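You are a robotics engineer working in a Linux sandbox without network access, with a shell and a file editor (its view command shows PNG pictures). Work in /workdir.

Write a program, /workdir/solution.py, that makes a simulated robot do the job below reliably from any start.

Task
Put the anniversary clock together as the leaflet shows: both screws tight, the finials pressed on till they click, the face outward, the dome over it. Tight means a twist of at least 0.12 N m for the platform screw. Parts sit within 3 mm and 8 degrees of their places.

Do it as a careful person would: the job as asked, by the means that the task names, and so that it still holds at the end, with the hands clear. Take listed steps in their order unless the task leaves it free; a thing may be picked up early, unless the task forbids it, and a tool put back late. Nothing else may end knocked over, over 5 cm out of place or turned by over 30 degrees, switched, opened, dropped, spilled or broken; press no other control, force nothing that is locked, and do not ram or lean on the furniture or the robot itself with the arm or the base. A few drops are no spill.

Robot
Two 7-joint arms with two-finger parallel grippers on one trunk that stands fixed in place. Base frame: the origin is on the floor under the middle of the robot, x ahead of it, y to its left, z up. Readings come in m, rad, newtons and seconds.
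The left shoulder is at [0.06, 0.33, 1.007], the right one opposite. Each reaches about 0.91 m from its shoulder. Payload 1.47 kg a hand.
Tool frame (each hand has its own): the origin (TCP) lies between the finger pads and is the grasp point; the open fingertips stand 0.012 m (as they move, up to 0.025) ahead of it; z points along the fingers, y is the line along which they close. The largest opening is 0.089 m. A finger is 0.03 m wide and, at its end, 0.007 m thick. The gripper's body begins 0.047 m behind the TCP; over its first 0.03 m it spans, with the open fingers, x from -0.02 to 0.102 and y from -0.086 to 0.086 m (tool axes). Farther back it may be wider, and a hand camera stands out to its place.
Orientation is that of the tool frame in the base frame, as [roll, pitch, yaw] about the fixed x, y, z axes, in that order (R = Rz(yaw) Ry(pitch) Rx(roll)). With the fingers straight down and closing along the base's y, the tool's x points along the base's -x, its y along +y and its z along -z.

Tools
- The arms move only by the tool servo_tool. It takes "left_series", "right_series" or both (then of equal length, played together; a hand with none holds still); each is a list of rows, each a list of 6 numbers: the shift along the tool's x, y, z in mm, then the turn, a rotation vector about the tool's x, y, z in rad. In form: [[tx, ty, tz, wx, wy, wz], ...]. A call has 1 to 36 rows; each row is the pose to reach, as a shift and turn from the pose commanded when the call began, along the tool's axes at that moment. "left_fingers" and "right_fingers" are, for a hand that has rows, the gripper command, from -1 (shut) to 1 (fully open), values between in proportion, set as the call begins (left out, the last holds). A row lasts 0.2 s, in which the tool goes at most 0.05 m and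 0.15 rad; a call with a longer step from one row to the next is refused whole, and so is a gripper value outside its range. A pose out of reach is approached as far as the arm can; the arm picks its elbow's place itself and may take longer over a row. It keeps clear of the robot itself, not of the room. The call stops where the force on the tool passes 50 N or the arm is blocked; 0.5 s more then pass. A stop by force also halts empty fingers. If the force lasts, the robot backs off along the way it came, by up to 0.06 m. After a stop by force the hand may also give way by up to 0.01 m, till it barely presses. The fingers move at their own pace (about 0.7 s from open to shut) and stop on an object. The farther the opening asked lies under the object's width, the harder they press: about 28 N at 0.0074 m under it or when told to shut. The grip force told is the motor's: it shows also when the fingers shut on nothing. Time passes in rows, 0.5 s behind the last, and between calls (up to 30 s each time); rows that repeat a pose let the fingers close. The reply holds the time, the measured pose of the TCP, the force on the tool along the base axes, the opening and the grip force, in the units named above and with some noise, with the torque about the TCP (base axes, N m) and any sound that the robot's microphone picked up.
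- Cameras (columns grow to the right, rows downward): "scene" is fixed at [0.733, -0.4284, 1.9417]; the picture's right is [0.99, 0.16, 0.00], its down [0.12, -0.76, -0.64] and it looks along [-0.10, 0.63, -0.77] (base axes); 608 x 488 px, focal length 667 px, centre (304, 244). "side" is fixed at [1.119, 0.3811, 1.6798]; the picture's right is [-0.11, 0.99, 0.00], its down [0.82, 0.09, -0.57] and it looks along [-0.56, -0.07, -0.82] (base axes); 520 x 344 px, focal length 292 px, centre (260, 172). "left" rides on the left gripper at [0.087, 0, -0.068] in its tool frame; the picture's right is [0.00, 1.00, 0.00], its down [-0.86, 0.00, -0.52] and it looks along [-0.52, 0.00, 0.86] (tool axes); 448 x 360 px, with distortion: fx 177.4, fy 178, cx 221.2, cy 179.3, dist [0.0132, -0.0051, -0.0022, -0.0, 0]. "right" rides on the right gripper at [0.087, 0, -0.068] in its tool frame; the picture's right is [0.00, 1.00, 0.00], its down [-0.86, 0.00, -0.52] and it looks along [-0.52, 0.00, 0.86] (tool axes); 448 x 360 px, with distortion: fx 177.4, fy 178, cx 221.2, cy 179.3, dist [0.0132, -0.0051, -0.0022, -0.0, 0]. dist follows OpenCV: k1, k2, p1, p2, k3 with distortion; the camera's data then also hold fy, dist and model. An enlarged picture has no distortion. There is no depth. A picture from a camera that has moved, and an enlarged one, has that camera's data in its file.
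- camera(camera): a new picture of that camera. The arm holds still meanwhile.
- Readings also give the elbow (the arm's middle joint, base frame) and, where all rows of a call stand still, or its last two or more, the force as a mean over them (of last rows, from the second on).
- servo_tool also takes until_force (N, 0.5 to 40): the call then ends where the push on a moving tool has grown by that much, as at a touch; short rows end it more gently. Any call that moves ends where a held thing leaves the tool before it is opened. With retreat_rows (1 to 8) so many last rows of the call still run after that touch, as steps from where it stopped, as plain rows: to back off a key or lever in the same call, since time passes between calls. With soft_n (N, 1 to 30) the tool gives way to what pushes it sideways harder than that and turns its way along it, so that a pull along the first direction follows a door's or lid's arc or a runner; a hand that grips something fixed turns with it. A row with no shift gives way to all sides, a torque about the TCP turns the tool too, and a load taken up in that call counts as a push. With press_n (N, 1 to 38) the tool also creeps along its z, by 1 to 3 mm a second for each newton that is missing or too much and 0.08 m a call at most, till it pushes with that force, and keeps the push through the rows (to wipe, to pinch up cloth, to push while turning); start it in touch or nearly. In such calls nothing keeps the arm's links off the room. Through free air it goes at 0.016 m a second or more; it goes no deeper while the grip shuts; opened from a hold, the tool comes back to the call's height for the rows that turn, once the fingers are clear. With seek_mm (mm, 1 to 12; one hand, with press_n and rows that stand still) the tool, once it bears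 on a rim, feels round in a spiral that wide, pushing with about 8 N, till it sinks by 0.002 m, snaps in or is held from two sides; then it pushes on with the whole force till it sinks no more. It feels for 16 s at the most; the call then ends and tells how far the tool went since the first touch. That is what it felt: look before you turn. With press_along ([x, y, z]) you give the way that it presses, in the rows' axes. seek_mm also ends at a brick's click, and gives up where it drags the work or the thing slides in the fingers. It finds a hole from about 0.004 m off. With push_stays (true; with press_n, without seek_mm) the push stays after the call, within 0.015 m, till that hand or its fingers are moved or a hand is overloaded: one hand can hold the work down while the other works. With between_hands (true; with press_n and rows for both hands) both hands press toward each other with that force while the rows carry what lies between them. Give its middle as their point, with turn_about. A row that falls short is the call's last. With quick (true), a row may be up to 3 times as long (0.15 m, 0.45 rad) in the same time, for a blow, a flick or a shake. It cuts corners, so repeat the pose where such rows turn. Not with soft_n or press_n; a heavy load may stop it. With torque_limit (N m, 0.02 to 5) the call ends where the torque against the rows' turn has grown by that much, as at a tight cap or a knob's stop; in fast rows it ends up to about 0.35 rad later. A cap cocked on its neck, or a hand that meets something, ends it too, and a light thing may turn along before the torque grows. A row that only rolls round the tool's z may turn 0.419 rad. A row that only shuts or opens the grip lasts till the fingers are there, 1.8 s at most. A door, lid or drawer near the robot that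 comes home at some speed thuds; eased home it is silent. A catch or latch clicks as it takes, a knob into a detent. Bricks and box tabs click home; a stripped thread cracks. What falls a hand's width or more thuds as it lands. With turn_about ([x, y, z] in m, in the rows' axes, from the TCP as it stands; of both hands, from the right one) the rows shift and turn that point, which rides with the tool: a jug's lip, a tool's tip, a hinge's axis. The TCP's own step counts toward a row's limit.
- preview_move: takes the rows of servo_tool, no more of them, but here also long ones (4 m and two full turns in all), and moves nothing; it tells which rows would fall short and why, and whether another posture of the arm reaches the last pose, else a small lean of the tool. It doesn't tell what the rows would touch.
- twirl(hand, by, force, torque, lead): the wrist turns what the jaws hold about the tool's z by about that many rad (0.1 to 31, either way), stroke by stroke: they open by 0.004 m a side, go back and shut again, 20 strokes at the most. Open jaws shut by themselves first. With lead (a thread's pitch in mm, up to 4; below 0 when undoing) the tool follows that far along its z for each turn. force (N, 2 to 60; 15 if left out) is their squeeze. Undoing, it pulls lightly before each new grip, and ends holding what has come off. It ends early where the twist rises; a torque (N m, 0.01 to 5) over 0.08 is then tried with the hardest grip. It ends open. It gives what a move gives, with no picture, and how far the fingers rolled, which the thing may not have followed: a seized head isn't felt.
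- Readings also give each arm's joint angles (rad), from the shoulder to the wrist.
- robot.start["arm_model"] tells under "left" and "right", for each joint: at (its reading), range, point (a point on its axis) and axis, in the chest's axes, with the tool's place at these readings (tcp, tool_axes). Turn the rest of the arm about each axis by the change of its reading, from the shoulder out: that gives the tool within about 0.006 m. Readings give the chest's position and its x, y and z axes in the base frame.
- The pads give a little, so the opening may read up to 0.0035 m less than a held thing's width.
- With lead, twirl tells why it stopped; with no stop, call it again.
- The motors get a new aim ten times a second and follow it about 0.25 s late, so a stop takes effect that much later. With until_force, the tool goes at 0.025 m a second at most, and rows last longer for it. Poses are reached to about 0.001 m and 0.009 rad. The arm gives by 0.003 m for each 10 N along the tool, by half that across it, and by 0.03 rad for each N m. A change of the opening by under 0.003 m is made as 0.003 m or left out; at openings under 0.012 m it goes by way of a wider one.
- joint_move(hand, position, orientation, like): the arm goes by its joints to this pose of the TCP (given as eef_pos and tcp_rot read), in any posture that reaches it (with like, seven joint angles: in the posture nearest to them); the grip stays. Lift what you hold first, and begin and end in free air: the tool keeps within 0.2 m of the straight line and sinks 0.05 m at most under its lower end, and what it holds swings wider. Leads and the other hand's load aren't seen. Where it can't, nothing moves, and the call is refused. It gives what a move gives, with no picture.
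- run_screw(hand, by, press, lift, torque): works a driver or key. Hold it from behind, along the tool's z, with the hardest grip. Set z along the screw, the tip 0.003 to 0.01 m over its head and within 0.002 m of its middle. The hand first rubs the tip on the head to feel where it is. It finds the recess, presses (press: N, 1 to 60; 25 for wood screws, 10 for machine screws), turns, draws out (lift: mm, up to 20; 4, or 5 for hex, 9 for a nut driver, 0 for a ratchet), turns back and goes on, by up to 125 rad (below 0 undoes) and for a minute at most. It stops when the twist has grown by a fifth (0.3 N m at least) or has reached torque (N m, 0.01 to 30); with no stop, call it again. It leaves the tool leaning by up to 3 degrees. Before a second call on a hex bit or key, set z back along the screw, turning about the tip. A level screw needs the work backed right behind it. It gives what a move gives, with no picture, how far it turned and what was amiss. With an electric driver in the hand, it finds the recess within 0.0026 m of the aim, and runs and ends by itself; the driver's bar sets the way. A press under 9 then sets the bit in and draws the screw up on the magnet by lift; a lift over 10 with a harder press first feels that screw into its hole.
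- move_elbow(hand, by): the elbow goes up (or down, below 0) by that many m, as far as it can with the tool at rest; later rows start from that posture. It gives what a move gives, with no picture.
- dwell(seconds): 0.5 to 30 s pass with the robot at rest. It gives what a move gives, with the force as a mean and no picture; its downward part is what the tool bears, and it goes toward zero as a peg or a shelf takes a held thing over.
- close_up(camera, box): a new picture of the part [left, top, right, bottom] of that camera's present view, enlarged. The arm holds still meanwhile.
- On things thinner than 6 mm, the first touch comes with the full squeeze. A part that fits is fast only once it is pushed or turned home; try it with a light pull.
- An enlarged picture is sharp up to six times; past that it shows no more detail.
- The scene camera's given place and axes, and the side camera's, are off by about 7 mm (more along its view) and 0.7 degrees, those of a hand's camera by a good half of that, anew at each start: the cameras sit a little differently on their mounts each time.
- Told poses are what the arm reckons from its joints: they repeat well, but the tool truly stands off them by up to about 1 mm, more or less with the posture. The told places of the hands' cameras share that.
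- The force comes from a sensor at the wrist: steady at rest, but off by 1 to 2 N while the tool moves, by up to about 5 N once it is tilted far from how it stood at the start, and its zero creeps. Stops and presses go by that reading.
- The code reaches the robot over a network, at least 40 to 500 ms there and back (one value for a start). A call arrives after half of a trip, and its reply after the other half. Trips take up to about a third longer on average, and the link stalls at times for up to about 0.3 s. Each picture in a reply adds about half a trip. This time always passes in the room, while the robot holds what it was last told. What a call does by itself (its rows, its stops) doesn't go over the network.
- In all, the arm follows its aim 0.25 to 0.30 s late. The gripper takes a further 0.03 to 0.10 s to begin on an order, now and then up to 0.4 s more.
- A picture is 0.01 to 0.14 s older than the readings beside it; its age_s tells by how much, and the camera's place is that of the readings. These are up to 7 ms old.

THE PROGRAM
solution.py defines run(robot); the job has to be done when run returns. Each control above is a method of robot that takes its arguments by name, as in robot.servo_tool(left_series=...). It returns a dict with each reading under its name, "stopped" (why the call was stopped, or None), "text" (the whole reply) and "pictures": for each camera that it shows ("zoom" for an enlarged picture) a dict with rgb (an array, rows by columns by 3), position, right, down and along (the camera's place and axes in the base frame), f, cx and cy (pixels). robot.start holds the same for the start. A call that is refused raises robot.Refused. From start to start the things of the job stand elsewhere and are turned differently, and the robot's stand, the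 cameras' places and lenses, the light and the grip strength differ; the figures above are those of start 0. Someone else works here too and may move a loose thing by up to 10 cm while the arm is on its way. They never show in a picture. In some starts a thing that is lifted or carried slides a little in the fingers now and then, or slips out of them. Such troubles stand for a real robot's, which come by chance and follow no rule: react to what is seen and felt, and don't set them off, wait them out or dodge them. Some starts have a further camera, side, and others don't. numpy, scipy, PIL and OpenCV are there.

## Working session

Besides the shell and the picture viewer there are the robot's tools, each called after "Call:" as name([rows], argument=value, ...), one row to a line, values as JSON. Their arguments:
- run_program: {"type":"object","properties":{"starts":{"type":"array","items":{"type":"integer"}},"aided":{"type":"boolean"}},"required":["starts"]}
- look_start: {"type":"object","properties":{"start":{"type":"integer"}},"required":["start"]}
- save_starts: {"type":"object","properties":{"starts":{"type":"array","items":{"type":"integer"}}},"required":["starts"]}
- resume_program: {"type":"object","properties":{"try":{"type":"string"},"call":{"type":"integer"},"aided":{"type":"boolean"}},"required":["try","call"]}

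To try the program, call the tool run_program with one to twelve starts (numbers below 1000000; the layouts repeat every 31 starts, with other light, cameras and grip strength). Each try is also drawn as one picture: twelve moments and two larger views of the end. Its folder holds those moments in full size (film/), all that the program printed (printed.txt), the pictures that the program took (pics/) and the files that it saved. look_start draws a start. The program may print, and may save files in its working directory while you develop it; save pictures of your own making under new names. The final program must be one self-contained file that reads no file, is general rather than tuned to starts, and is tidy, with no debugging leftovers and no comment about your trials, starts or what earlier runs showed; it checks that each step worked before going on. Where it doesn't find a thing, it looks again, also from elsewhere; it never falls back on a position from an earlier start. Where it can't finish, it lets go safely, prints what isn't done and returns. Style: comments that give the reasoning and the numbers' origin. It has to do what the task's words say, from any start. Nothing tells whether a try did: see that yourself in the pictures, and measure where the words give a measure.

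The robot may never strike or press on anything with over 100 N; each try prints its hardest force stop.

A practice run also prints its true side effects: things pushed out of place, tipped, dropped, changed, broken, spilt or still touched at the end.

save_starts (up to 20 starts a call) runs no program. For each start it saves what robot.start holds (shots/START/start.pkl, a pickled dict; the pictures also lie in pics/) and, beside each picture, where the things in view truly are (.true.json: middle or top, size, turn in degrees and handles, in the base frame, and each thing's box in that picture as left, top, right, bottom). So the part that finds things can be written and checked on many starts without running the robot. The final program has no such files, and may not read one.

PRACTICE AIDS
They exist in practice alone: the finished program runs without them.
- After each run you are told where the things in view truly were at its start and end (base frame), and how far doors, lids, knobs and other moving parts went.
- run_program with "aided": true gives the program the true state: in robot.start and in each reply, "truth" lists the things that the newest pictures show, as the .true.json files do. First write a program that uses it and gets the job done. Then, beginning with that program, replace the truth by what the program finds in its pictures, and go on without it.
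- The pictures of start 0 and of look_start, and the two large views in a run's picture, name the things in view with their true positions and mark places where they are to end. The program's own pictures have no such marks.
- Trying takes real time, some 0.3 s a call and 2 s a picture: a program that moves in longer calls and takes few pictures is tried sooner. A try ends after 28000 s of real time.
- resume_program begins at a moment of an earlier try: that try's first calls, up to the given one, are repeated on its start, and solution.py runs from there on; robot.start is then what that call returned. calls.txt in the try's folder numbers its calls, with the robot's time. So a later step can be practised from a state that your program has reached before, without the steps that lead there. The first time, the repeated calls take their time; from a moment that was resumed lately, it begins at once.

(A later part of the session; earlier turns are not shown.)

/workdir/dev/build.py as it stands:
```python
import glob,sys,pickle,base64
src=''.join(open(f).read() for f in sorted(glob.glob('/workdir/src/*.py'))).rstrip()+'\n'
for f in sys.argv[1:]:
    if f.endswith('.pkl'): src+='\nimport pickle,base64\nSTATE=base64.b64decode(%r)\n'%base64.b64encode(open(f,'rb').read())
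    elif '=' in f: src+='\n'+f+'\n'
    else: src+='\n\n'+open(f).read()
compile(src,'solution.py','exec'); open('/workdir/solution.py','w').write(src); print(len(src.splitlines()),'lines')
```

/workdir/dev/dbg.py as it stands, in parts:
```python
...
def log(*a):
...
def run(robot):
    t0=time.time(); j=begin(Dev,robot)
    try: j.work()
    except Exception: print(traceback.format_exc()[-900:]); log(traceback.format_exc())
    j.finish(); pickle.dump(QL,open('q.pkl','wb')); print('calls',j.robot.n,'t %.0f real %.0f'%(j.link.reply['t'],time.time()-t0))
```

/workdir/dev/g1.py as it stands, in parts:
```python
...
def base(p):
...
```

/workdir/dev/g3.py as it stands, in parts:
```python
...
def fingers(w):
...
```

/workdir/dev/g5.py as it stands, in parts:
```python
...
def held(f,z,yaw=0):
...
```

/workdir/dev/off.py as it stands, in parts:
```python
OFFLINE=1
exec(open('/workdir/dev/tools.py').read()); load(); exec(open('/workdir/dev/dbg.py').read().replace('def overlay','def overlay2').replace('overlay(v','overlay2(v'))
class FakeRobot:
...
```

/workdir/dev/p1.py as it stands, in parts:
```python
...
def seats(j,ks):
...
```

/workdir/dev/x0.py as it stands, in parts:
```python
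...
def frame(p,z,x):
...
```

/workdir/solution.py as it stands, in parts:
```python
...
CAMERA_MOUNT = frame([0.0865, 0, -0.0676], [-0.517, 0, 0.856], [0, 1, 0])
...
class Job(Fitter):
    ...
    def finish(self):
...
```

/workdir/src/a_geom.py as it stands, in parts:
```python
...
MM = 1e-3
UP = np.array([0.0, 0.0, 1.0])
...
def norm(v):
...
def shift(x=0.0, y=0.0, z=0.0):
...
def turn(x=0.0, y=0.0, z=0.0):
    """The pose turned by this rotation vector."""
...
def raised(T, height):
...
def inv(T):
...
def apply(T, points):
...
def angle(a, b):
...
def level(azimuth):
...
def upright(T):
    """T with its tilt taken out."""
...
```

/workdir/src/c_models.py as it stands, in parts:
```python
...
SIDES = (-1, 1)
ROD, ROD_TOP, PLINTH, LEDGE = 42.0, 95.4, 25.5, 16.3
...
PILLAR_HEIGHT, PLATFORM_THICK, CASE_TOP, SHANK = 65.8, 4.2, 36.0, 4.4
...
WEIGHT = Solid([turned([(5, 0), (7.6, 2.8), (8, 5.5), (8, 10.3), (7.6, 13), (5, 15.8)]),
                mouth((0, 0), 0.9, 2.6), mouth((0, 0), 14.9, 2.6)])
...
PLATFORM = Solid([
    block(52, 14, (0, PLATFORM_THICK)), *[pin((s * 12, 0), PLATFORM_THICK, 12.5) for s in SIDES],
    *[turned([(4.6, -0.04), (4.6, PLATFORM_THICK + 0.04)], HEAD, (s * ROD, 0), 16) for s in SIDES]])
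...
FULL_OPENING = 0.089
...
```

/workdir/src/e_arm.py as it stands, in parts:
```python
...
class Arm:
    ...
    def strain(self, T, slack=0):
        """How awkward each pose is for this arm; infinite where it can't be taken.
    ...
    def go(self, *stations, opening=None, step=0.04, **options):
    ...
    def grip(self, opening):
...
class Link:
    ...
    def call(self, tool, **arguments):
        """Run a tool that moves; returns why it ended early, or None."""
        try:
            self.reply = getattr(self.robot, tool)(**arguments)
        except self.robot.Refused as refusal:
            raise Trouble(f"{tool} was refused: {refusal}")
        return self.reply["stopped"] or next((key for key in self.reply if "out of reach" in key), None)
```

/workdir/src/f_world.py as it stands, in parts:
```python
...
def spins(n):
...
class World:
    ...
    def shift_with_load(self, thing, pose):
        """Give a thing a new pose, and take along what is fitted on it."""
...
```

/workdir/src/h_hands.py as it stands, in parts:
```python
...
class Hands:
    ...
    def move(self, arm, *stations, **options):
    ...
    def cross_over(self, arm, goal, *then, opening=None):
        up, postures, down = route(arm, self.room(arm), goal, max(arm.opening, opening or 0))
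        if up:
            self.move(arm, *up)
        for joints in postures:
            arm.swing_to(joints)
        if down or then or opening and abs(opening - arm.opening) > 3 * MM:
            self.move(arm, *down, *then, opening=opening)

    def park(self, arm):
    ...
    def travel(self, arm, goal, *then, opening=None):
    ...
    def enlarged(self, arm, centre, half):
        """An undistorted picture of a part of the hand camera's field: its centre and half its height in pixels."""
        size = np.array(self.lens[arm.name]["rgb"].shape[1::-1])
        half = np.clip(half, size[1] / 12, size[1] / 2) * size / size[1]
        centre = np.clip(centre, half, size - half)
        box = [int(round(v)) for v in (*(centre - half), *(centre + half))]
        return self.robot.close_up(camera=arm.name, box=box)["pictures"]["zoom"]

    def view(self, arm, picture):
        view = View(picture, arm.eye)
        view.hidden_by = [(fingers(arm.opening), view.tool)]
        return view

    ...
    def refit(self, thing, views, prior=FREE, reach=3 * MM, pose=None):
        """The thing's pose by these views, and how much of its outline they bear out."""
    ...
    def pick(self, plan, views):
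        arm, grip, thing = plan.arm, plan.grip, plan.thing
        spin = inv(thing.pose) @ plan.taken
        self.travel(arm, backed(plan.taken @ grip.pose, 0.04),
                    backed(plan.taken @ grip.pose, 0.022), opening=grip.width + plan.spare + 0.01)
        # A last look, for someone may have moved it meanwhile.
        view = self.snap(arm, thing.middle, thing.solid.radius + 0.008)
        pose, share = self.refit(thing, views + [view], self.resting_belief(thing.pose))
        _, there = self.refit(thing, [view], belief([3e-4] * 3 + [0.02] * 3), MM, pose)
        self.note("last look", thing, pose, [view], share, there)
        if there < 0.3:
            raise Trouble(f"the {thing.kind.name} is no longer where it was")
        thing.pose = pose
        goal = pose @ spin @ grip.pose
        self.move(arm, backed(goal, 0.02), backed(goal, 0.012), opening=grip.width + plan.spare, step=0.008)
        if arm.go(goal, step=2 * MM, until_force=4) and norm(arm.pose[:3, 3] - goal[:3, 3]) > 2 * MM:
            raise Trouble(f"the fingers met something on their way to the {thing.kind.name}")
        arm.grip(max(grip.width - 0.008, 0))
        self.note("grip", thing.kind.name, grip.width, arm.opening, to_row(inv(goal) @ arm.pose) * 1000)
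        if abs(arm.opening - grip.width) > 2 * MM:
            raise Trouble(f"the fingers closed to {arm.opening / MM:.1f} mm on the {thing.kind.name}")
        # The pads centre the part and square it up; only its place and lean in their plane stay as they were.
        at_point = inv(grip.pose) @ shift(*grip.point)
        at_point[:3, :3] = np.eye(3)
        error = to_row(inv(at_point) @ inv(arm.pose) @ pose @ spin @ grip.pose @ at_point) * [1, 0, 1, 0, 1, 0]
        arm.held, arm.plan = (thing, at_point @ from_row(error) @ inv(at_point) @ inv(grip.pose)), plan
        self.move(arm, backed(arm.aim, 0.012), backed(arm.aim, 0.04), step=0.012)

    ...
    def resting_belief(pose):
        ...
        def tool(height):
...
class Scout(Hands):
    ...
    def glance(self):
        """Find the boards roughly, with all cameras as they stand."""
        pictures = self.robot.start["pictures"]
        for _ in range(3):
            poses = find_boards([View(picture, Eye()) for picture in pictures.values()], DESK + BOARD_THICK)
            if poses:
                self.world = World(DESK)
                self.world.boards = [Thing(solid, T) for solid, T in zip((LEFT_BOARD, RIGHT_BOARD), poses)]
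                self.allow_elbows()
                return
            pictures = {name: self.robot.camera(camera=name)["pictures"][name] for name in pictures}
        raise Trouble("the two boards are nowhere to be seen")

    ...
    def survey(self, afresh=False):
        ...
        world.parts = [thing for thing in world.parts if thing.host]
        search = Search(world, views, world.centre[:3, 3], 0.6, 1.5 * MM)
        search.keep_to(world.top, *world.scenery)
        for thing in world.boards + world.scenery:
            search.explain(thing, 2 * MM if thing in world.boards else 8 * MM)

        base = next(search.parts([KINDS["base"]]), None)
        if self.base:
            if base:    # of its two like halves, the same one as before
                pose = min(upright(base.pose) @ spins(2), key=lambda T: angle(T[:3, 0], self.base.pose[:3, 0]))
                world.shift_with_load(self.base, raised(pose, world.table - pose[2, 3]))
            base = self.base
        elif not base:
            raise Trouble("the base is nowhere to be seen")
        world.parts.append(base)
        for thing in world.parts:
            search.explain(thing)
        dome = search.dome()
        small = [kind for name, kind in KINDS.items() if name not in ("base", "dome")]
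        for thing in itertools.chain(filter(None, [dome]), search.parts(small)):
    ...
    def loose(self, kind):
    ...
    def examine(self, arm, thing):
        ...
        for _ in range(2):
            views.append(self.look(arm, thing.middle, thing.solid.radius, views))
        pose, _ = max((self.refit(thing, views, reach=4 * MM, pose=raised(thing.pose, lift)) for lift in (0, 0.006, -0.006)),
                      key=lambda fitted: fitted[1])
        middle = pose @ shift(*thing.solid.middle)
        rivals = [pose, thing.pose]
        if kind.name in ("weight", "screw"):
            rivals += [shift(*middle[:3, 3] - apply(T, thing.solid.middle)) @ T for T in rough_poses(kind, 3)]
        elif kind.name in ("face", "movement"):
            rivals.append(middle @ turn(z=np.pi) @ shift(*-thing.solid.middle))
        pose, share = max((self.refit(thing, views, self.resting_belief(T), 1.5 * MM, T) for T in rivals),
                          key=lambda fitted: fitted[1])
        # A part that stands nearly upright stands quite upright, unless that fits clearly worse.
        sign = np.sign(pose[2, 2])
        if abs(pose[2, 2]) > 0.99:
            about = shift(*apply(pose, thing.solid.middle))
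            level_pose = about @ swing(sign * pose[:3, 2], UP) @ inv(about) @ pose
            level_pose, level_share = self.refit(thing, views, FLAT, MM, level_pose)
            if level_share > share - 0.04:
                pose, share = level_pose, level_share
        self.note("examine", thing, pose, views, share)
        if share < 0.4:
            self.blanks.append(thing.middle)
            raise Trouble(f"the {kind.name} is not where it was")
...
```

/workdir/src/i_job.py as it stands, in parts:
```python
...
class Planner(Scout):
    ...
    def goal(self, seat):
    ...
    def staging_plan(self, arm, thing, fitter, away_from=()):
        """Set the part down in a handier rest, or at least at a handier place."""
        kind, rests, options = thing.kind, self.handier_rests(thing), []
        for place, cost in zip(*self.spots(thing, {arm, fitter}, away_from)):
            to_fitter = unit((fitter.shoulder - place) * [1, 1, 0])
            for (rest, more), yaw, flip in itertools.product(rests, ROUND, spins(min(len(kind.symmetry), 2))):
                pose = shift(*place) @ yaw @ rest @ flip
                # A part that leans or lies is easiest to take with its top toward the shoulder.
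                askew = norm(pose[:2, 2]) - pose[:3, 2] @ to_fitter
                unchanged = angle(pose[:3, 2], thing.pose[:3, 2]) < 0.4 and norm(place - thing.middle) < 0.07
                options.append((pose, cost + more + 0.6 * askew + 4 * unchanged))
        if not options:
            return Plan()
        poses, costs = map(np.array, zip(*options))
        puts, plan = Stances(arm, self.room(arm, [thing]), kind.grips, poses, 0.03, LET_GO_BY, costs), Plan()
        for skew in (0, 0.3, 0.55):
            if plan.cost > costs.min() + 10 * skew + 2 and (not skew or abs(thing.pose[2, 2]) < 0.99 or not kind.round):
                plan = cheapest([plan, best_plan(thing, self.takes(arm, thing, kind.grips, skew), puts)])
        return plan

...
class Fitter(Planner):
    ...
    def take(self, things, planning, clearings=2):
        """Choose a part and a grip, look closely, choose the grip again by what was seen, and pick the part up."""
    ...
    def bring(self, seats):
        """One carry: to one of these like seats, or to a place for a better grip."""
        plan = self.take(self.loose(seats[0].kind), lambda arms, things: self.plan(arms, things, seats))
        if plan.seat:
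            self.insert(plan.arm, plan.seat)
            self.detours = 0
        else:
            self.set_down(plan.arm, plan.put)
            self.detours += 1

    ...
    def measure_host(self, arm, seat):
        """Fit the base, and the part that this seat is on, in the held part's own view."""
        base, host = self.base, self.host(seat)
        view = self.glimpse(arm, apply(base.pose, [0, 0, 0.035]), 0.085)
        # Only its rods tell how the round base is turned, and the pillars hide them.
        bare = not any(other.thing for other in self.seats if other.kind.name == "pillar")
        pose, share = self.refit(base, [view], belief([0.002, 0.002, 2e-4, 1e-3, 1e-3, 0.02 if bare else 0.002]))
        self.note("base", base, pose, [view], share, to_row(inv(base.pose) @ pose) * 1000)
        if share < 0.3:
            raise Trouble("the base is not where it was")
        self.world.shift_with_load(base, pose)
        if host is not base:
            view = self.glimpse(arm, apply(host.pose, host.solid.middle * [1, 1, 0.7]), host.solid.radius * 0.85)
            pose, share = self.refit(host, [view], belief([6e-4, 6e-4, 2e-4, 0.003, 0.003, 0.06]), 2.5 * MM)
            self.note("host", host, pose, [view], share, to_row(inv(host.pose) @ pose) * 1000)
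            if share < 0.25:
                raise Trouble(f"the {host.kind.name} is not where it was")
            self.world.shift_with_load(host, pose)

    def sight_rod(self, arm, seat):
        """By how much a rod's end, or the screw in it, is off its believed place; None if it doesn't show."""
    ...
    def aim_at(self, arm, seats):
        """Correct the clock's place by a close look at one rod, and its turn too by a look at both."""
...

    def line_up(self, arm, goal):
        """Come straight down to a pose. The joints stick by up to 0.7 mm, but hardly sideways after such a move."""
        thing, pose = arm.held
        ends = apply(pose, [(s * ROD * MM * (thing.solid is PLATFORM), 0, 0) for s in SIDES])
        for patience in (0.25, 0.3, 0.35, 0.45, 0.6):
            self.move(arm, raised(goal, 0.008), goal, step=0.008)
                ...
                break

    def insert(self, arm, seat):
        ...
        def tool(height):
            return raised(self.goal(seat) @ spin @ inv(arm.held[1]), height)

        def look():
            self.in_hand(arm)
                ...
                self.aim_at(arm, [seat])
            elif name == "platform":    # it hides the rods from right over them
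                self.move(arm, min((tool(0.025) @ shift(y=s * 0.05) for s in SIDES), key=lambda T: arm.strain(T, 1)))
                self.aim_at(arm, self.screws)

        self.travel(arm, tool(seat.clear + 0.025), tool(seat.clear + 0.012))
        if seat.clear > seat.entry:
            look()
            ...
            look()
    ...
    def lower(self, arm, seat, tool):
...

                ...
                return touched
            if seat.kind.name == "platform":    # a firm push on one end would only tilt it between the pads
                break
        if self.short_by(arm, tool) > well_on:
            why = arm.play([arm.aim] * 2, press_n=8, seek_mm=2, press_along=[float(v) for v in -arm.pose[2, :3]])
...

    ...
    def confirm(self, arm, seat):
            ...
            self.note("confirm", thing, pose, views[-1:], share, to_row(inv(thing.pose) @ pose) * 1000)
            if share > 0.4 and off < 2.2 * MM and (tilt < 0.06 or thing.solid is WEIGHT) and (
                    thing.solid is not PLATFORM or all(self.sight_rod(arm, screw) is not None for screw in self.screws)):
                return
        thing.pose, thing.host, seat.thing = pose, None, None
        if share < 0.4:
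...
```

```bash
cd /workdir
python - <<'P'
s=open('/workdir/src/h_hands.py').read()
s=s.replace('''        return self.robot.close_up(camera=arm.name, box=box)["pictures"]["zoom"]
''','''        # A picture is older than the pose told with it, so it only counts if the arm has not moved meanwhile.
        for _ in range(5):
            before = arm.pose
            self.link.call("close_up", camera=arm.name, box=box)
            if norm((arm.pose - before)[:3, 3]) < 0.25 * MM:
                break
        return self.link.reply["pictures"]["zoom"]
''')
s=s.replace('''        if down or then or opening and abs(opening - arm.opening) > 3 * MM:
            self.move(arm, *down, *then, opening=opening)
''','''        self.move(arm, *down, *then, opening=opening)
''')
s=s.replace('''            if base:    # of its two like halves, the same one as before
                pose = min(upright(base.pose) @ spins(2), key=lambda T: angle(T[:3, 0], self.base.pose[:3, 0]))
                world.shift_with_load(self.base, raised(pose, world.table - pose[2, 3]))
''','''            if base:    # of its two like halves, the same one as before; from afar only a real move counts
                pose = min(upright(base.pose) @ spins(2), key=lambda T: angle(T[:3, 0], self.base.pose[:3, 0]))
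                if norm((pose - self.base.pose)[:2, 3]) > 2 * MM or angle(pose[:3, 0], self.base.pose[:3, 0]) > 0.05:
                    world.shift_with_load(self.base, raised(pose, world.table - pose[2, 3]))
''')
s=s.replace('''        elif kind.name in ("face", "movement"):
            rivals.append(middle @ turn(z=np.pi) @ shift(*-thing.solid.middle))
        pose, share = max((self.refit(thing, views, self.resting_belief(T), 1.5 * MM, T) for T in rivals),
                          key=lambda fitted: fitted[1])
''','''        elif kind.name in ("face", "movement"):
            rivals.append(middle @ turn(z=np.pi) @ shift(*-thing.solid.middle))
        elif kind.name == "platform":
            rivals.append(pose @ shift(z=PLATFORM_THICK * MM) @ turn(x=np.pi))
        # Pins that are supposed to be underneath can't fail to show, so that way up must fit clearly better.
        pose, share = max((self.refit(thing, views, self.resting_belief(T), 1.5 * MM, T) for T in rivals),
                          key=lambda fitted: fitted[1] + 0.04 * (kind.name == "platform" and fitted[0][2, 2] > 0))
''')
s=s.replace('''        if arm.go(goal, step=2 * MM, until_force=4) and norm(arm.pose[:3, 3] - goal[:3, 3]) > 2 * MM:
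''','''        grip.cost += 0.7    # unless it works now, another grip is tried next
        if arm.go(goal, step=2 * MM, until_force=4) and norm(arm.pose[:3, 3] - goal[:3, 3]) > 2 * MM:
''')
s=s.replace('''        # The pads centre the part and square it up''','''        grip.cost -= 0.7
        # The pads centre the part and square it up''')
open('/workdir/src/h_hands.py','w').write(s)

s=open('/workdir/src/i_job.py').read()
s=s.replace('''            if plan.cost > costs.min() + 10 * skew + 2 and (not skew or abs(thing.pose[2, 2]) < 0.99 or not kind.round):
''','''            if plan.cost > costs.min() + 10 * skew + 2 and (not skew or swings):
''').replace('''        for skew in (0, 0.3, 0.55):
''','''        swings = abs(thing.pose[2, 2]) < 0.99 if kind.round else kind.name != "platform"    # that one is too long
        for skew in (0, 0.3, 0.55):
''')
s=s.replace('''        plan = self.take(self.loose(seats[0].kind), lambda arms, things: self.plan(arms, things, seats))
''','''        if seats[0].kind.name == "platform":
            self.sight_rods()
        plan = self.take(self.loose(seats[0].kind), lambda arms, things: self.plan(arms, things, seats))
''')
s=s.replace("0.02 if bare else 0.002]","0.02 if bare else 5e-4]")
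s=s.replace('''    def line_up(self''','''    def sight_rods(self):
        """With an empty hand right over the clock, both rods show between the fingers."""
        top = apply(self.base.pose, [0, 0, ROD_TOP * MM + 0.04])
        arm, T = min(((arm, frame(top, -UP, s * self.base.pose[:3, 0])) for arm in self.arms for s in SIDES),
                     key=lambda pair: pair[0].strain(pair[1], 1) + norm(pair[0].pose[:3, 3] - top))
        self.travel(arm, T, opening=FULL_OPENING)
        self.measure_host(arm, self.screws[0])
        self.aim_at(arm, self.screws)

    def line_up(self''')
s=s.replace('''            elif name == "platform":    # it hides the rods from right over them
                self.move(arm, min((tool(0.025) @ shift(y=s * 0.05) for s in SIDES), key=lambda T: arm.strain(T, 1)))
                self.aim_at(arm, self.screws)
''','')
s=s.replace('''            return raised(self.goal(seat) @ spin @ inv(arm.held[1]), height)

        def look():''','''            return shift(*nudge[:2], height) @ self.goal(seat) @ spin @ inv(arm.held[1])

        def look():''')
s=s.replace('''        self.travel(arm, tool(seat.clear + 0.025), tool(seat.clear + 0.012))
''','''        nudge = np.zeros(3)
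        self.travel(arm, tool(seat.clear + 0.025), tool(seat.clear + 0.012))
''')
s=s.replace('''        for _ in range(3):
            look()
            self.line_up(arm, tool(seat.entry + 0.003))
''','''        # Holes and pins have about 0.6 mm of play; after two misses, places that far aside are tried all round.
        for nudge in [nudge, nudge] + [0.7 * MM * level(k * np.pi / 3) for k in (0, 3, 1, 4, 2, 5)]:
            look()
            self.line_up(arm, tool(seat.entry + 0.003))
''')
s=s.replace('''            if seat.kind.name == "platform":    # a firm push on one end would only tilt it between the pads
                break
''','''            if seat.kind.name == "platform":    # a firm push on one end would only tilt it between the pads
                return False
''')
s=s.replace('''            if share > 0.4 and off < 2.2 * MM and (tilt < 0.06 or thing.solid is WEIGHT) and (
                    thing.solid is not PLATFORM or all(self.sight_rod(arm, screw) is not None for screw in self.screws)):
                return
''','''            if share > 0.4 and off < 2.2 * MM and (tilt < 0.06 or thing.solid is WEIGHT) and (
                    thing.solid is not PLATFORM or all(self.sight_rod(arm, screw) is not None for screw in self.screws)):
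                return
''')
open('/workdir/src/i_job.py','w').write(s)
P
sed -i 's/return self.reply\["stopped"\] or/return self.reply.get("stopped") or/' src/e_arm.py
python dev/build.py dev/dbg.py KEEP=1 MAXT=5 "SKIP=('pendulum','weight')"
```

```text
2509 lines
```

Call:
run_program(starts=[1,5,12,16])

```text
start 1: the program crashed; ended at 9 s after 5 calls; force stops 0; side effects: none; picture: runs/043_start1/film.png
truly, at the start (base frame, m): clock base middle [0.605, 0.03, 0.788], turned 75.0 degrees; pendulum middle [0.699, 0.225, 0.771], turned -103.0 degrees; pendulum weight middle [0.554, 0.402, 0.756], turned 38.0 degrees; pendulum weight middle [0.556, 0.458, 0.756], turned -72.0 degrees; pendulum weight middle [0.644, 0.371, 0.756], turned -66.0 degrees; pendulum weight middle [0.685, 0.451, 0.756], turned -96.0 degrees; pillar middle [0.66, 0.48, 0.781], turned -90.0 degrees; pillar middle [0.66, 0.42, 0.781], turned -90.0 degrees; platform middle [0.751, 0.485, 0.762], turned -68.0 degrees; clock movement middle [0.659, -0.34, 0.769], turned 31.0 degrees; clock face middle [0.765, 0.315, 0.776], turned -90.0 degrees; clear dome middle [0.721, -0.163, 0.845], turned -113.0 degrees; platform screw middle [0.58, -0.229, 0.752], turned 109.0 degrees; platform screw middle [0.539, -0.291, 0.744], turned 162.0 degrees; finial middle [0.8, -0.317, 0.754], turned -61.0 degrees; finial middle [0.868, -0.168, 0.746], turned 114.0 degrees
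truly, at the end (base frame, m): clock base middle [0.605, 0.03, 0.788], turned 75.0 degrees; pendulum middle [0.699, 0.225, 0.771], turned -103.0 degrees; pendulum weight middle [0.554, 0.402, 0.756], turned 38.0 degrees; pendulum weight middle [0.556, 0.458, 0.756], turned -72.0 degrees; pendulum weight middle [0.644, 0.371, 0.756], turned -66.0 degrees; pendulum weight middle [0.685, 0.451, 0.756], turned -96.0 degrees; pillar middle [0.66, 0.48, 0.781], turned -90.0 degrees; pillar middle [0.66, 0.42, 0.781], turned -90.0 degrees; platform middle [0.751, 0.485, 0.762], turned -68.0 degrees; clock movement middle [0.659, -0.34, 0.769], turned 31.0 degrees; clock face middle [0.765, 0.315, 0.776], turned -90.0 degrees; clear dome middle [0.721, -0.163, 0.845], turned -113.0 degrees; platform screw middle [0.58, -0.229, 0.752], turned 109.0 degrees; platform screw middle [0.539, -0.291, 0.744], turned 162.0 degrees; finial middle [0.8, -0.317, 0.754], turned -61.0 degrees; finial middle [0.868, -0.168, 0.746], turned 114.0 degrees
   ~~~~~~~~~~~^^^^^^^^^^^^^^^^^^^^^
  File "solution.py", line 2491, in survey
    else: super().survey(afresh)
          ~~~~~~~~~~~~~~^^^^^^^^
  File "solution.py", line 1796, in survey
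    views = self.overview(afresh)
  File "solution.py", line 1745, in overview
    views.append(self.panorama(arm))
                 ~~~~~~~~~~~~~^^^^^
  File "solution.py", line 1542, in panorama
    tile = self.enlarged(arm, np.multiply(place, (width, height)), height / 6 + 3)
  File "solution.py", line 1521, in enlarged
    if norm((arm.pose - before)[:3, 3]) < 0.25 * MM:
             ^^^^^^^^
  File "solution.py", line 649, in pose
    T = shift(*self.reading("eef_pos"))
               ~~~~~~~~~~~~^^^^^^^^^^^
  File "solution.py", line 645, in reading
    return np.array(self.link.reply[f"{self.name}_{key}"], float)
                    ~~~~~~~~~~~~~~~^^^^^^^^^^^^^^^^^^^^^^
KeyError: 'right_eef_pos'

Traceback (most recent call last):
  File "solution.py", line 2503, in run
    j.finish(); pickle.dump(QL,open('q.pkl','wb')); print('calls',j.robot.n,'t %.0f real %.0f'%(j.link.reply['t'],time.time()-t0))
    ~~~~~~~~^^
  File "solution.py", line 2403, in finish
    self.park(arm)
    ~~~~~~~~~^^^^^
  File "solution.py", line 1500, in park
    if all(norm(arm.pose[:3, 3] - rest[:3, 3]) > 0.02 for rest in rests):
       ~~~^^^^^^^^^^^^^^^^^^^^^^^^^^^^^^^^^^^^^^^^^^^^^^^^^^^^^^^^^^^^^^
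  File "solution.py", line 1500, in <genexpr>
    if all(norm(arm.pose[:3, 3] - rest[:3, 3]) > 0.02 for rest in rests):
                ^^^^^^^^
  File "solution.py", line 649, in pose
    T = shift(*self.reading("eef_pos"))
               ~~~~~~~~~~~~^^^^^^^^^^^
  File "solution.py", line 645, in reading
    return np.array(self.link.reply[f"{self.name}_{key}"], float)
                    ~~~~~~~~~~~~~~~^^^^^^^^^^^^^^^^^^^^^^
KeyError: 'left_eef_pos'

start 5: the program crashed; ended at 11 s after 7 calls; force stops 0; side effects: none; picture: runs/043_start5/film.png
truly, at the start (base frame, m): clock base middle [0.642, 0.078, 0.788], turned -54.0 degrees; pendulum middle [0.793, 0.23, 0.771], turned 54.0 degrees; pendulum weight middle [0.627, 0.522, 0.756], turned 162.0 degrees; pendulum weight middle [0.554, 0.24, 0.748], turned -17.0 degrees; pendulum weight middle [0.558, 0.522, 0.756], turned 21.0 degrees; pendulum weight middle [0.58, 0.37, 0.756], turned -42.0 degrees; pillar middle [0.647, 0.493, 0.781], turned -88.0 degrees; pillar middle [0.649, 0.433, 0.781], turned -88.0 degrees; platform middle [0.818, 0.452, 0.752], turned -133.0 degrees; clock movement middle [0.807, -0.34, 0.769], turned 92.0 degrees; clock face middle [0.757, 0.331, 0.776], turned -88.0 degrees; clear dome middle [0.725, -0.185, 0.845], turned -90.0 degrees; platform screw middle [0.542, -0.329, 0.744], turned -109.0 degrees; platform screw middle [0.632, -0.152, 0.752], turned 31.0 degrees; finial middle [0.584, -0.34, 0.754], turned 155.0 degrees; finial middle [0.748, -0.285, 0.754], turned 73.0 degrees
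truly, at the end (base frame, m): clock base middle [0.642, 0.078, 0.788], turned -54.0 degrees; pendulum middle [0.793, 0.23, 0.771], turned 54.0 degrees; pendulum weight middle [0.627, 0.522, 0.756], turned 162.0 degrees; pendulum weight middle [0.554, 0.24, 0.748], turned -17.0 degrees; pendulum weight middle [0.558, 0.522, 0.756], turned 21.0 degrees; pendulum weight middle [0.58, 0.37, 0.756], turned -42.0 degrees; pillar middle [0.647, 0.493, 0.781], turned -88.0 degrees; pillar middle [0.649, 0.433, 0.781], turned -88.0 degrees; platform middle [0.818, 0.452, 0.752], turned -133.0 degrees; clock movement middle [0.807, -0.34, 0.769], turned 92.0 degrees; clock face middle [0.757, 0.331, 0.776], turned -88.0 degrees; clear dome middle [0.725, -0.185, 0.845], turned -90.0 degrees; platform screw middle [0.542, -0.329, 0.744], turned -109.0 degrees; platform screw middle [0.632, -0.152, 0.752], turned 31.0 degrees; finial middle [0.584, -0.34, 0.754], turned 155.0 degrees; finial middle [0.748, -0.285, 0.754], turned 73.0 degrees
   ~~~~~~~~~~~^^^^^^^^^^^^^^^^^^^^^
  File "solution.py", line 2491, in survey
    else: super().survey(afresh)
          ~~~~~~~~~~~~~~^^^^^^^^
  File "solution.py", line 1796, in survey
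    views = self.overview(afresh)
  File "solution.py", line 1745, in overview
    views.append(self.panorama(arm))
                 ~~~~~~~~~~~~~^^^^^
  File "solution.py", line 1542, in panorama
    tile = self.enlarged(arm, np.multiply(place, (width, height)), height / 6 + 3)
  File "solution.py", line 1521, in enlarged
    if norm((arm.pose - before)[:3, 3]) < 0.25 * MM:
             ^^^^^^^^
  File "solution.py", line 649, in pose
    T = shift(*self.reading("eef_pos"))
               ~~~~~~~~~~~~^^^^^^^^^^^
  File "solution.py", line 645, in reading
    return np.array(self.link.reply[f"{self.name}_{key}"], float)
                    ~~~~~~~~~~~~~~~^^^^^^^^^^^^^^^^^^^^^^
KeyError: 'right_eef_pos'

Traceback (most recent call last):
  File "solution.py", line 2503, in run
    j.finish(); pickle.dump(QL,open('q.pkl','wb')); print('calls',j.robot.n,'t %.0f real %.0f'%(j.link.reply['t'],time.time()-t0))
    ~~~~~~~~^^
  File "solution.py", line 2403, in finish
    self.park(arm)
    ~~~~~~~~~^^^^^
  File "solution.py", line 1500, in park
    if all(norm(arm.pose[:3, 3] - rest[:3, 3]) > 0.02 for rest in rests):
       ~~~^^^^^^^^^^^^^^^^^^^^^^^^^^^^^^^^^^^^^^^^^^^^^^^^^^^^^^^^^^^^^^
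  File "solution.py", line 1500, in <genexpr>
    if all(norm(arm.pose[:3, 3] - rest[:3, 3]) > 0.02 for rest in rests):
                ^^^^^^^^
  File "solution.py", line 649, in pose
    T = shift(*self.reading("eef_pos"))
               ~~~~~~~~~~~~^^^^^^^^^^^
  File "solution.py", line 645, in reading
    return np.array(self.link.reply[f"{self.name}_{key}"], float)
                    ~~~~~~~~~~~~~~~^^^^^^^^^^^^^^^^^^^^^^
KeyError: 'left_eef_pos'

start 12: the program crashed; ended at 10 s after 5 calls; force stops 0; side effects: none; picture: runs/043_start12/film.png
truly, at the start (base frame, m): clock base middle [0.656, 0.072, 0.788], turned 108.0 degrees; pendulum middle [0.666, 0.274, 0.779], turned 1.0 degrees; pendulum weight middle [0.563, 0.277, 0.756], turned 69.0 degrees; pendulum weight middle [0.687, 0.539, 0.748], turned 51.0 degrees; pendulum weight middle [0.537, 0.497, 0.748], turned -53.0 degrees; pendulum weight middle [0.65, 0.363, 0.756], turned 74.0 degrees; pillar middle [0.66, 0.48, 0.781], turned -90.0 degrees; pillar middle [0.66, 0.42, 0.781], turned -90.0 degrees; platform middle [0.813, 0.461, 0.757], turned -160.0 degrees; clock movement middle [0.67, -0.308, 0.769], turned 163.0 degrees; clock face middle [0.765, 0.315, 0.776], turned -90.0 degrees; clear dome middle [0.772, -0.165, 0.845], turned -166.0 degrees; platform screw middle [0.568, -0.073, 0.744], turned -169.0 degrees; platform screw middle [0.667, -0.076, 0.744], turned -32.0 degrees; finial middle [0.671, -0.24, 0.754], turned 60.0 degrees; finial middle [0.74, -0.3, 0.754], turned -100.0 degrees
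truly, at the end (base frame, m): clock base middle [0.656, 0.072, 0.788], turned 108.0 degrees; pendulum middle [0.666, 0.274, 0.779], turned 1.0 degrees; pendulum weight middle [0.563, 0.277, 0.756], turned 69.0 degrees; pendulum weight middle [0.687, 0.539, 0.748], turned 51.0 degrees; pendulum weight middle [0.537, 0.497, 0.748], turned -53.0 degrees; pendulum weight middle [0.65, 0.363, 0.756], turned 74.0 degrees; pillar middle [0.66, 0.48, 0.781], turned -90.0 degrees; pillar middle [0.66, 0.42, 0.781], turned -90.0 degrees; platform middle [0.813, 0.461, 0.757], turned -160.0 degrees; clock movement middle [0.67, -0.308, 0.769], turned 163.0 degrees; clock face middle [0.765, 0.315, 0.776], turned -90.0 degrees; clear dome middle [0.772, -0.165, 0.845], turned -166.0 degrees; platform screw middle [0.568, -0.073, 0.744], turned -169.0 degrees; platform screw middle [0.667, -0.076, 0.744], turned -32.0 degrees; finial middle [0.671, -0.24, 0.754], turned 60.0 degrees; finial middle [0.74, -0.3, 0.754], turned -100.0 degrees
   ~~~~~~~~~~~^^^^^^^^^^^^^^^^^^^^^
  File "solution.py", line 2491, in survey
    else: super().survey(afresh)
          ~~~~~~~~~~~~~~^^^^^^^^
  File "solution.py", line 1796, in survey
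    views = self.overview(afresh)
  File "solution.py", line 1745, in overview
    views.append(self.panorama(arm))
                 ~~~~~~~~~~~~~^^^^^
  File "solution.py", line 1542, in panorama
    tile = self.enlarged(arm, np.multiply(place, (width, height)), height / 6 + 3)
  File "solution.py", line 1521, in enlarged
    if norm((arm.pose - before)[:3, 3]) < 0.25 * MM:
             ^^^^^^^^
  File "solution.py", line 649, in pose
    T = shift(*self.reading("eef_pos"))
               ~~~~~~~~~~~~^^^^^^^^^^^
  File "solution.py", line 645, in reading
    return np.array(self.link.reply[f"{self.name}_{key}"], float)
                    ~~~~~~~~~~~~~~~^^^^^^^^^^^^^^^^^^^^^^
KeyError: 'right_eef_pos'

Traceback (most recent call last):
  File "solution.py", line 2503, in run
    j.finish(); pickle.dump(QL,open('q.pkl','wb')); print('calls',j.robot.n,'t %.0f real %.0f'%(j.link.reply['t'],time.time()-t0))
    ~~~~~~~~^^
  File "solution.py", line 2403, in finish
    self.park(arm)
    ~~~~~~~~~^^^^^
  File "solution.py", line 1500, in park
    if all(norm(arm.pose[:3, 3] - rest[:3, 3]) > 0.02 for rest in rests):
       ~~~^^^^^^^^^^^^^^^^^^^^^^^^^^^^^^^^^^^^^^^^^^^^^^^^^^^^^^^^^^^^^^
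  File "solution.py", line 1500, in <genexpr>
    if all(norm(arm.pose[:3, 3] - rest[:3, 3]) > 0.02 for rest in rests):
                ^^^^^^^^
  File "solution.py", line 649, in pose
    T = shift(*self.reading("eef_pos"))
               ~~~~~~~~~~~~^^^^^^^^^^^
  File "solution.py", line 645, in reading
    return np.array(self.link.reply[f"{self.name}_{key}"], float)
                    ~~~~~~~~~~~~~~~^^^^^^^^^^^^^^^^^^^^^^
KeyError: 'left_eef_pos'

start 16: the program crashed; ended at 11 s after 7 calls; force stops 0; side effects: none; picture: runs/043_start16/film.png
truly, at the start (base frame, m): clock base middle [0.671, 0.071, 0.788], turned -78.0 degrees; pendulum middle [0.787, 0.226, 0.771], turned -6.0 degrees; pendulum weight middle [0.605, 0.337, 0.756], turned 169.0 degrees; pendulum weight middle [0.648, 0.352, 0.756], turned -119.0 degrees; pendulum weight middle [0.574, 0.275, 0.756], turned -172.0 degrees; pendulum weight middle [0.615, 0.434, 0.756], turned 61.0 degrees; pillar middle [0.66, 0.48, 0.781], turned -90.0 degrees; pillar middle [0.66, 0.42, 0.781], turned -90.0 degrees; platform middle [0.781, 0.407, 0.763], turned -169.0 degrees; clock movement middle [0.771, -0.299, 0.769], turned -12.0 degrees; clock face middle [0.765, 0.315, 0.776], turned -90.0 degrees; clear dome middle [0.725, -0.185, 0.845], turned -90.0 degrees; platform screw middle [0.572, -0.362, 0.744], turned 34.0 degrees; finial middle [0.847, -0.218, 0.746], turned 89.0 degrees; finial middle [0.641, -0.253, 0.754], turned 38.0 degrees; stubby screwdriver middle [0.59, -0.16, 0.764], turned -90.0 degrees
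truly, at the end (base frame, m): clock base middle [0.671, 0.071, 0.788], turned -78.0 degrees; pendulum middle [0.787, 0.226, 0.771], turned -6.0 degrees; pendulum weight middle [0.605, 0.337, 0.756], turned 169.0 degrees; pendulum weight middle [0.648, 0.352, 0.756], turned -119.0 degrees; pendulum weight middle [0.574, 0.275, 0.756], turned -172.0 degrees; pendulum weight middle [0.615, 0.434, 0.756], turned 61.0 degrees; pillar middle [0.66, 0.48, 0.781], turned -90.0 degrees; pillar middle [0.66, 0.42, 0.781], turned -90.0 degrees; platform middle [0.781, 0.407, 0.763], turned -169.0 degrees; clock movement middle [0.771, -0.299, 0.769], turned -12.0 degrees; clock face middle [0.765, 0.315, 0.776], turned -90.0 degrees; clear dome middle [0.725, -0.185, 0.845], turned -90.0 degrees; platform screw middle [0.648, -0.095, 0.752], turned -94.0 degrees; finial middle [0.847, -0.218, 0.746], turned 89.0 degrees; finial middle [0.641, -0.253, 0.754], turned 38.0 degrees; stubby screwdriver middle [0.59, -0.16, 0.764], turned -90.0 degrees
   ~~~~~~~~~~~^^^^^^^^^^^^^^^^^^^^^
  File "solution.py", line 2491, in survey
    else: super().survey(afresh)
          ~~~~~~~~~~~~~~^^^^^^^^
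  File "solution.py", line 1796, in survey
    views = self.overview(afresh)
  File "solution.py", line 1745, in overview
    views.append(self.panorama(arm))
                 ~~~~~~~~~~~~~^^^^^
  File "solution.py", line 1542, in panorama
    tile = self.enlarged(arm, np.multiply(place, (width, height)), height / 6 + 3)
  File "solution.py", line 1521, in enlarged
    if norm((arm.pose - before)[:3, 3]) < 0.25 * MM:
             ^^^^^^^^
  File "solution.py", line 649, in pose
    T = shift(*self.reading("eef_pos"))
               ~~~~~~~~~~~~^^^^^^^^^^^
  File "solution.py", line 645, in reading
    return np.array(self.link.reply[f"{self.name}_{key}"], float)
                    ~~~~~~~~~~~~~~~^^^^^^^^^^^^^^^^^^^^^^
KeyError: 'right_eef_pos'

Traceback (most recent call last):
  File "solution.py", line 2503, in run
    j.finish(); pickle.dump(QL,open('q.pkl','wb')); print('calls',j.robot.n,'t %.0f real %.0f'%(j.link.reply['t'],time.time()-t0))
    ~~~~~~~~^^
  File "solution.py", line 2403, in finish
    self.park(arm)
    ~~~~~~~~~^^^^^
  File "solution.py", line 1500, in park
    if all(norm(arm.pose[:3, 3] - rest[:3, 3]) > 0.02 for rest in rests):
       ~~~^^^^^^^^^^^^^^^^^^^^^^^^^^^^^^^^^^^^^^^^^^^^^^^^^^^^^^^^^^^^^^
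  File "solution.py", line 1500, in <genexpr>
    if all(norm(arm.pose[:3, 3] - rest[:3, 3]) > 0.02 for rest in rests):
                ^^^^^^^^
  File "solution.py", line 649, in pose
    T = shift(*self.reading("eef_pos"))
               ~~~~~~~~~~~~^^^^^^^^^^^
  File "solution.py", line 645, in reading
    return np.array(self.link.reply[f"{self.name}_{key}"], float)
                    ~~~~~~~~~~~~~~~^^^^^^^^^^^^^^^^^^^^^^
KeyError: 'left_eef_pos'
```

```bash
cd /workdir; python - <<'P'
s=open('/workdir/src/h_hands.py').read()
a=s.index("        for _ in range(5):\n            before = arm.pose"); b=s.index("    def view(self")
s=s[:a]+'''        before = (arm.pose @ CAMERA_MOUNT)[:3, 3]
        for _ in range(5):
            picture = self.robot.close_up(camera=arm.name, box=box)["pictures"]["zoom"]
            if norm(picture["position"] - before) < 0.35 * MM:
                break
            before = np.array(picture["position"])
        return picture

'''+s[b:]
open('/workdir/src/h_hands.py','w').write(s)
s=open('/workdir/dev/dbg.py').read()
s=s.replace("    except Exception: print(traceback.format_exc()[-900:]); log(traceback.format_exc())\n    j.finish();","    except Exception: print(traceback.format_exc()[-200:]); log(traceback.format_exc())\n    try: j.finish()\n    except Exception: log(traceback.format_exc())\n   ")
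open('/workdir/dev/dbg.py','w').write(s)
P
sed -i 's/return self.reply.get("stopped") or/return self.reply["stopped"] or/' src/e_arm.py
python dev/build.py dev/dbg.py KEEP=1 MAXT=5 "SKIP=('pendulum','weight')"; tail -7 solution.py | head -4;  python -m pyflakes solution.py 2>&1 | grep -v "KEEP\|STATE" | head
```

```text
2512 lines
    pickle.dump(QL,open('q.pkl','wb')); print('calls',j.robot.n,'t %.0f real %.0f'%(j.link.reply['t'],time.time()-t0))

KEEP=1

python3.13: No module named pyflakes
```

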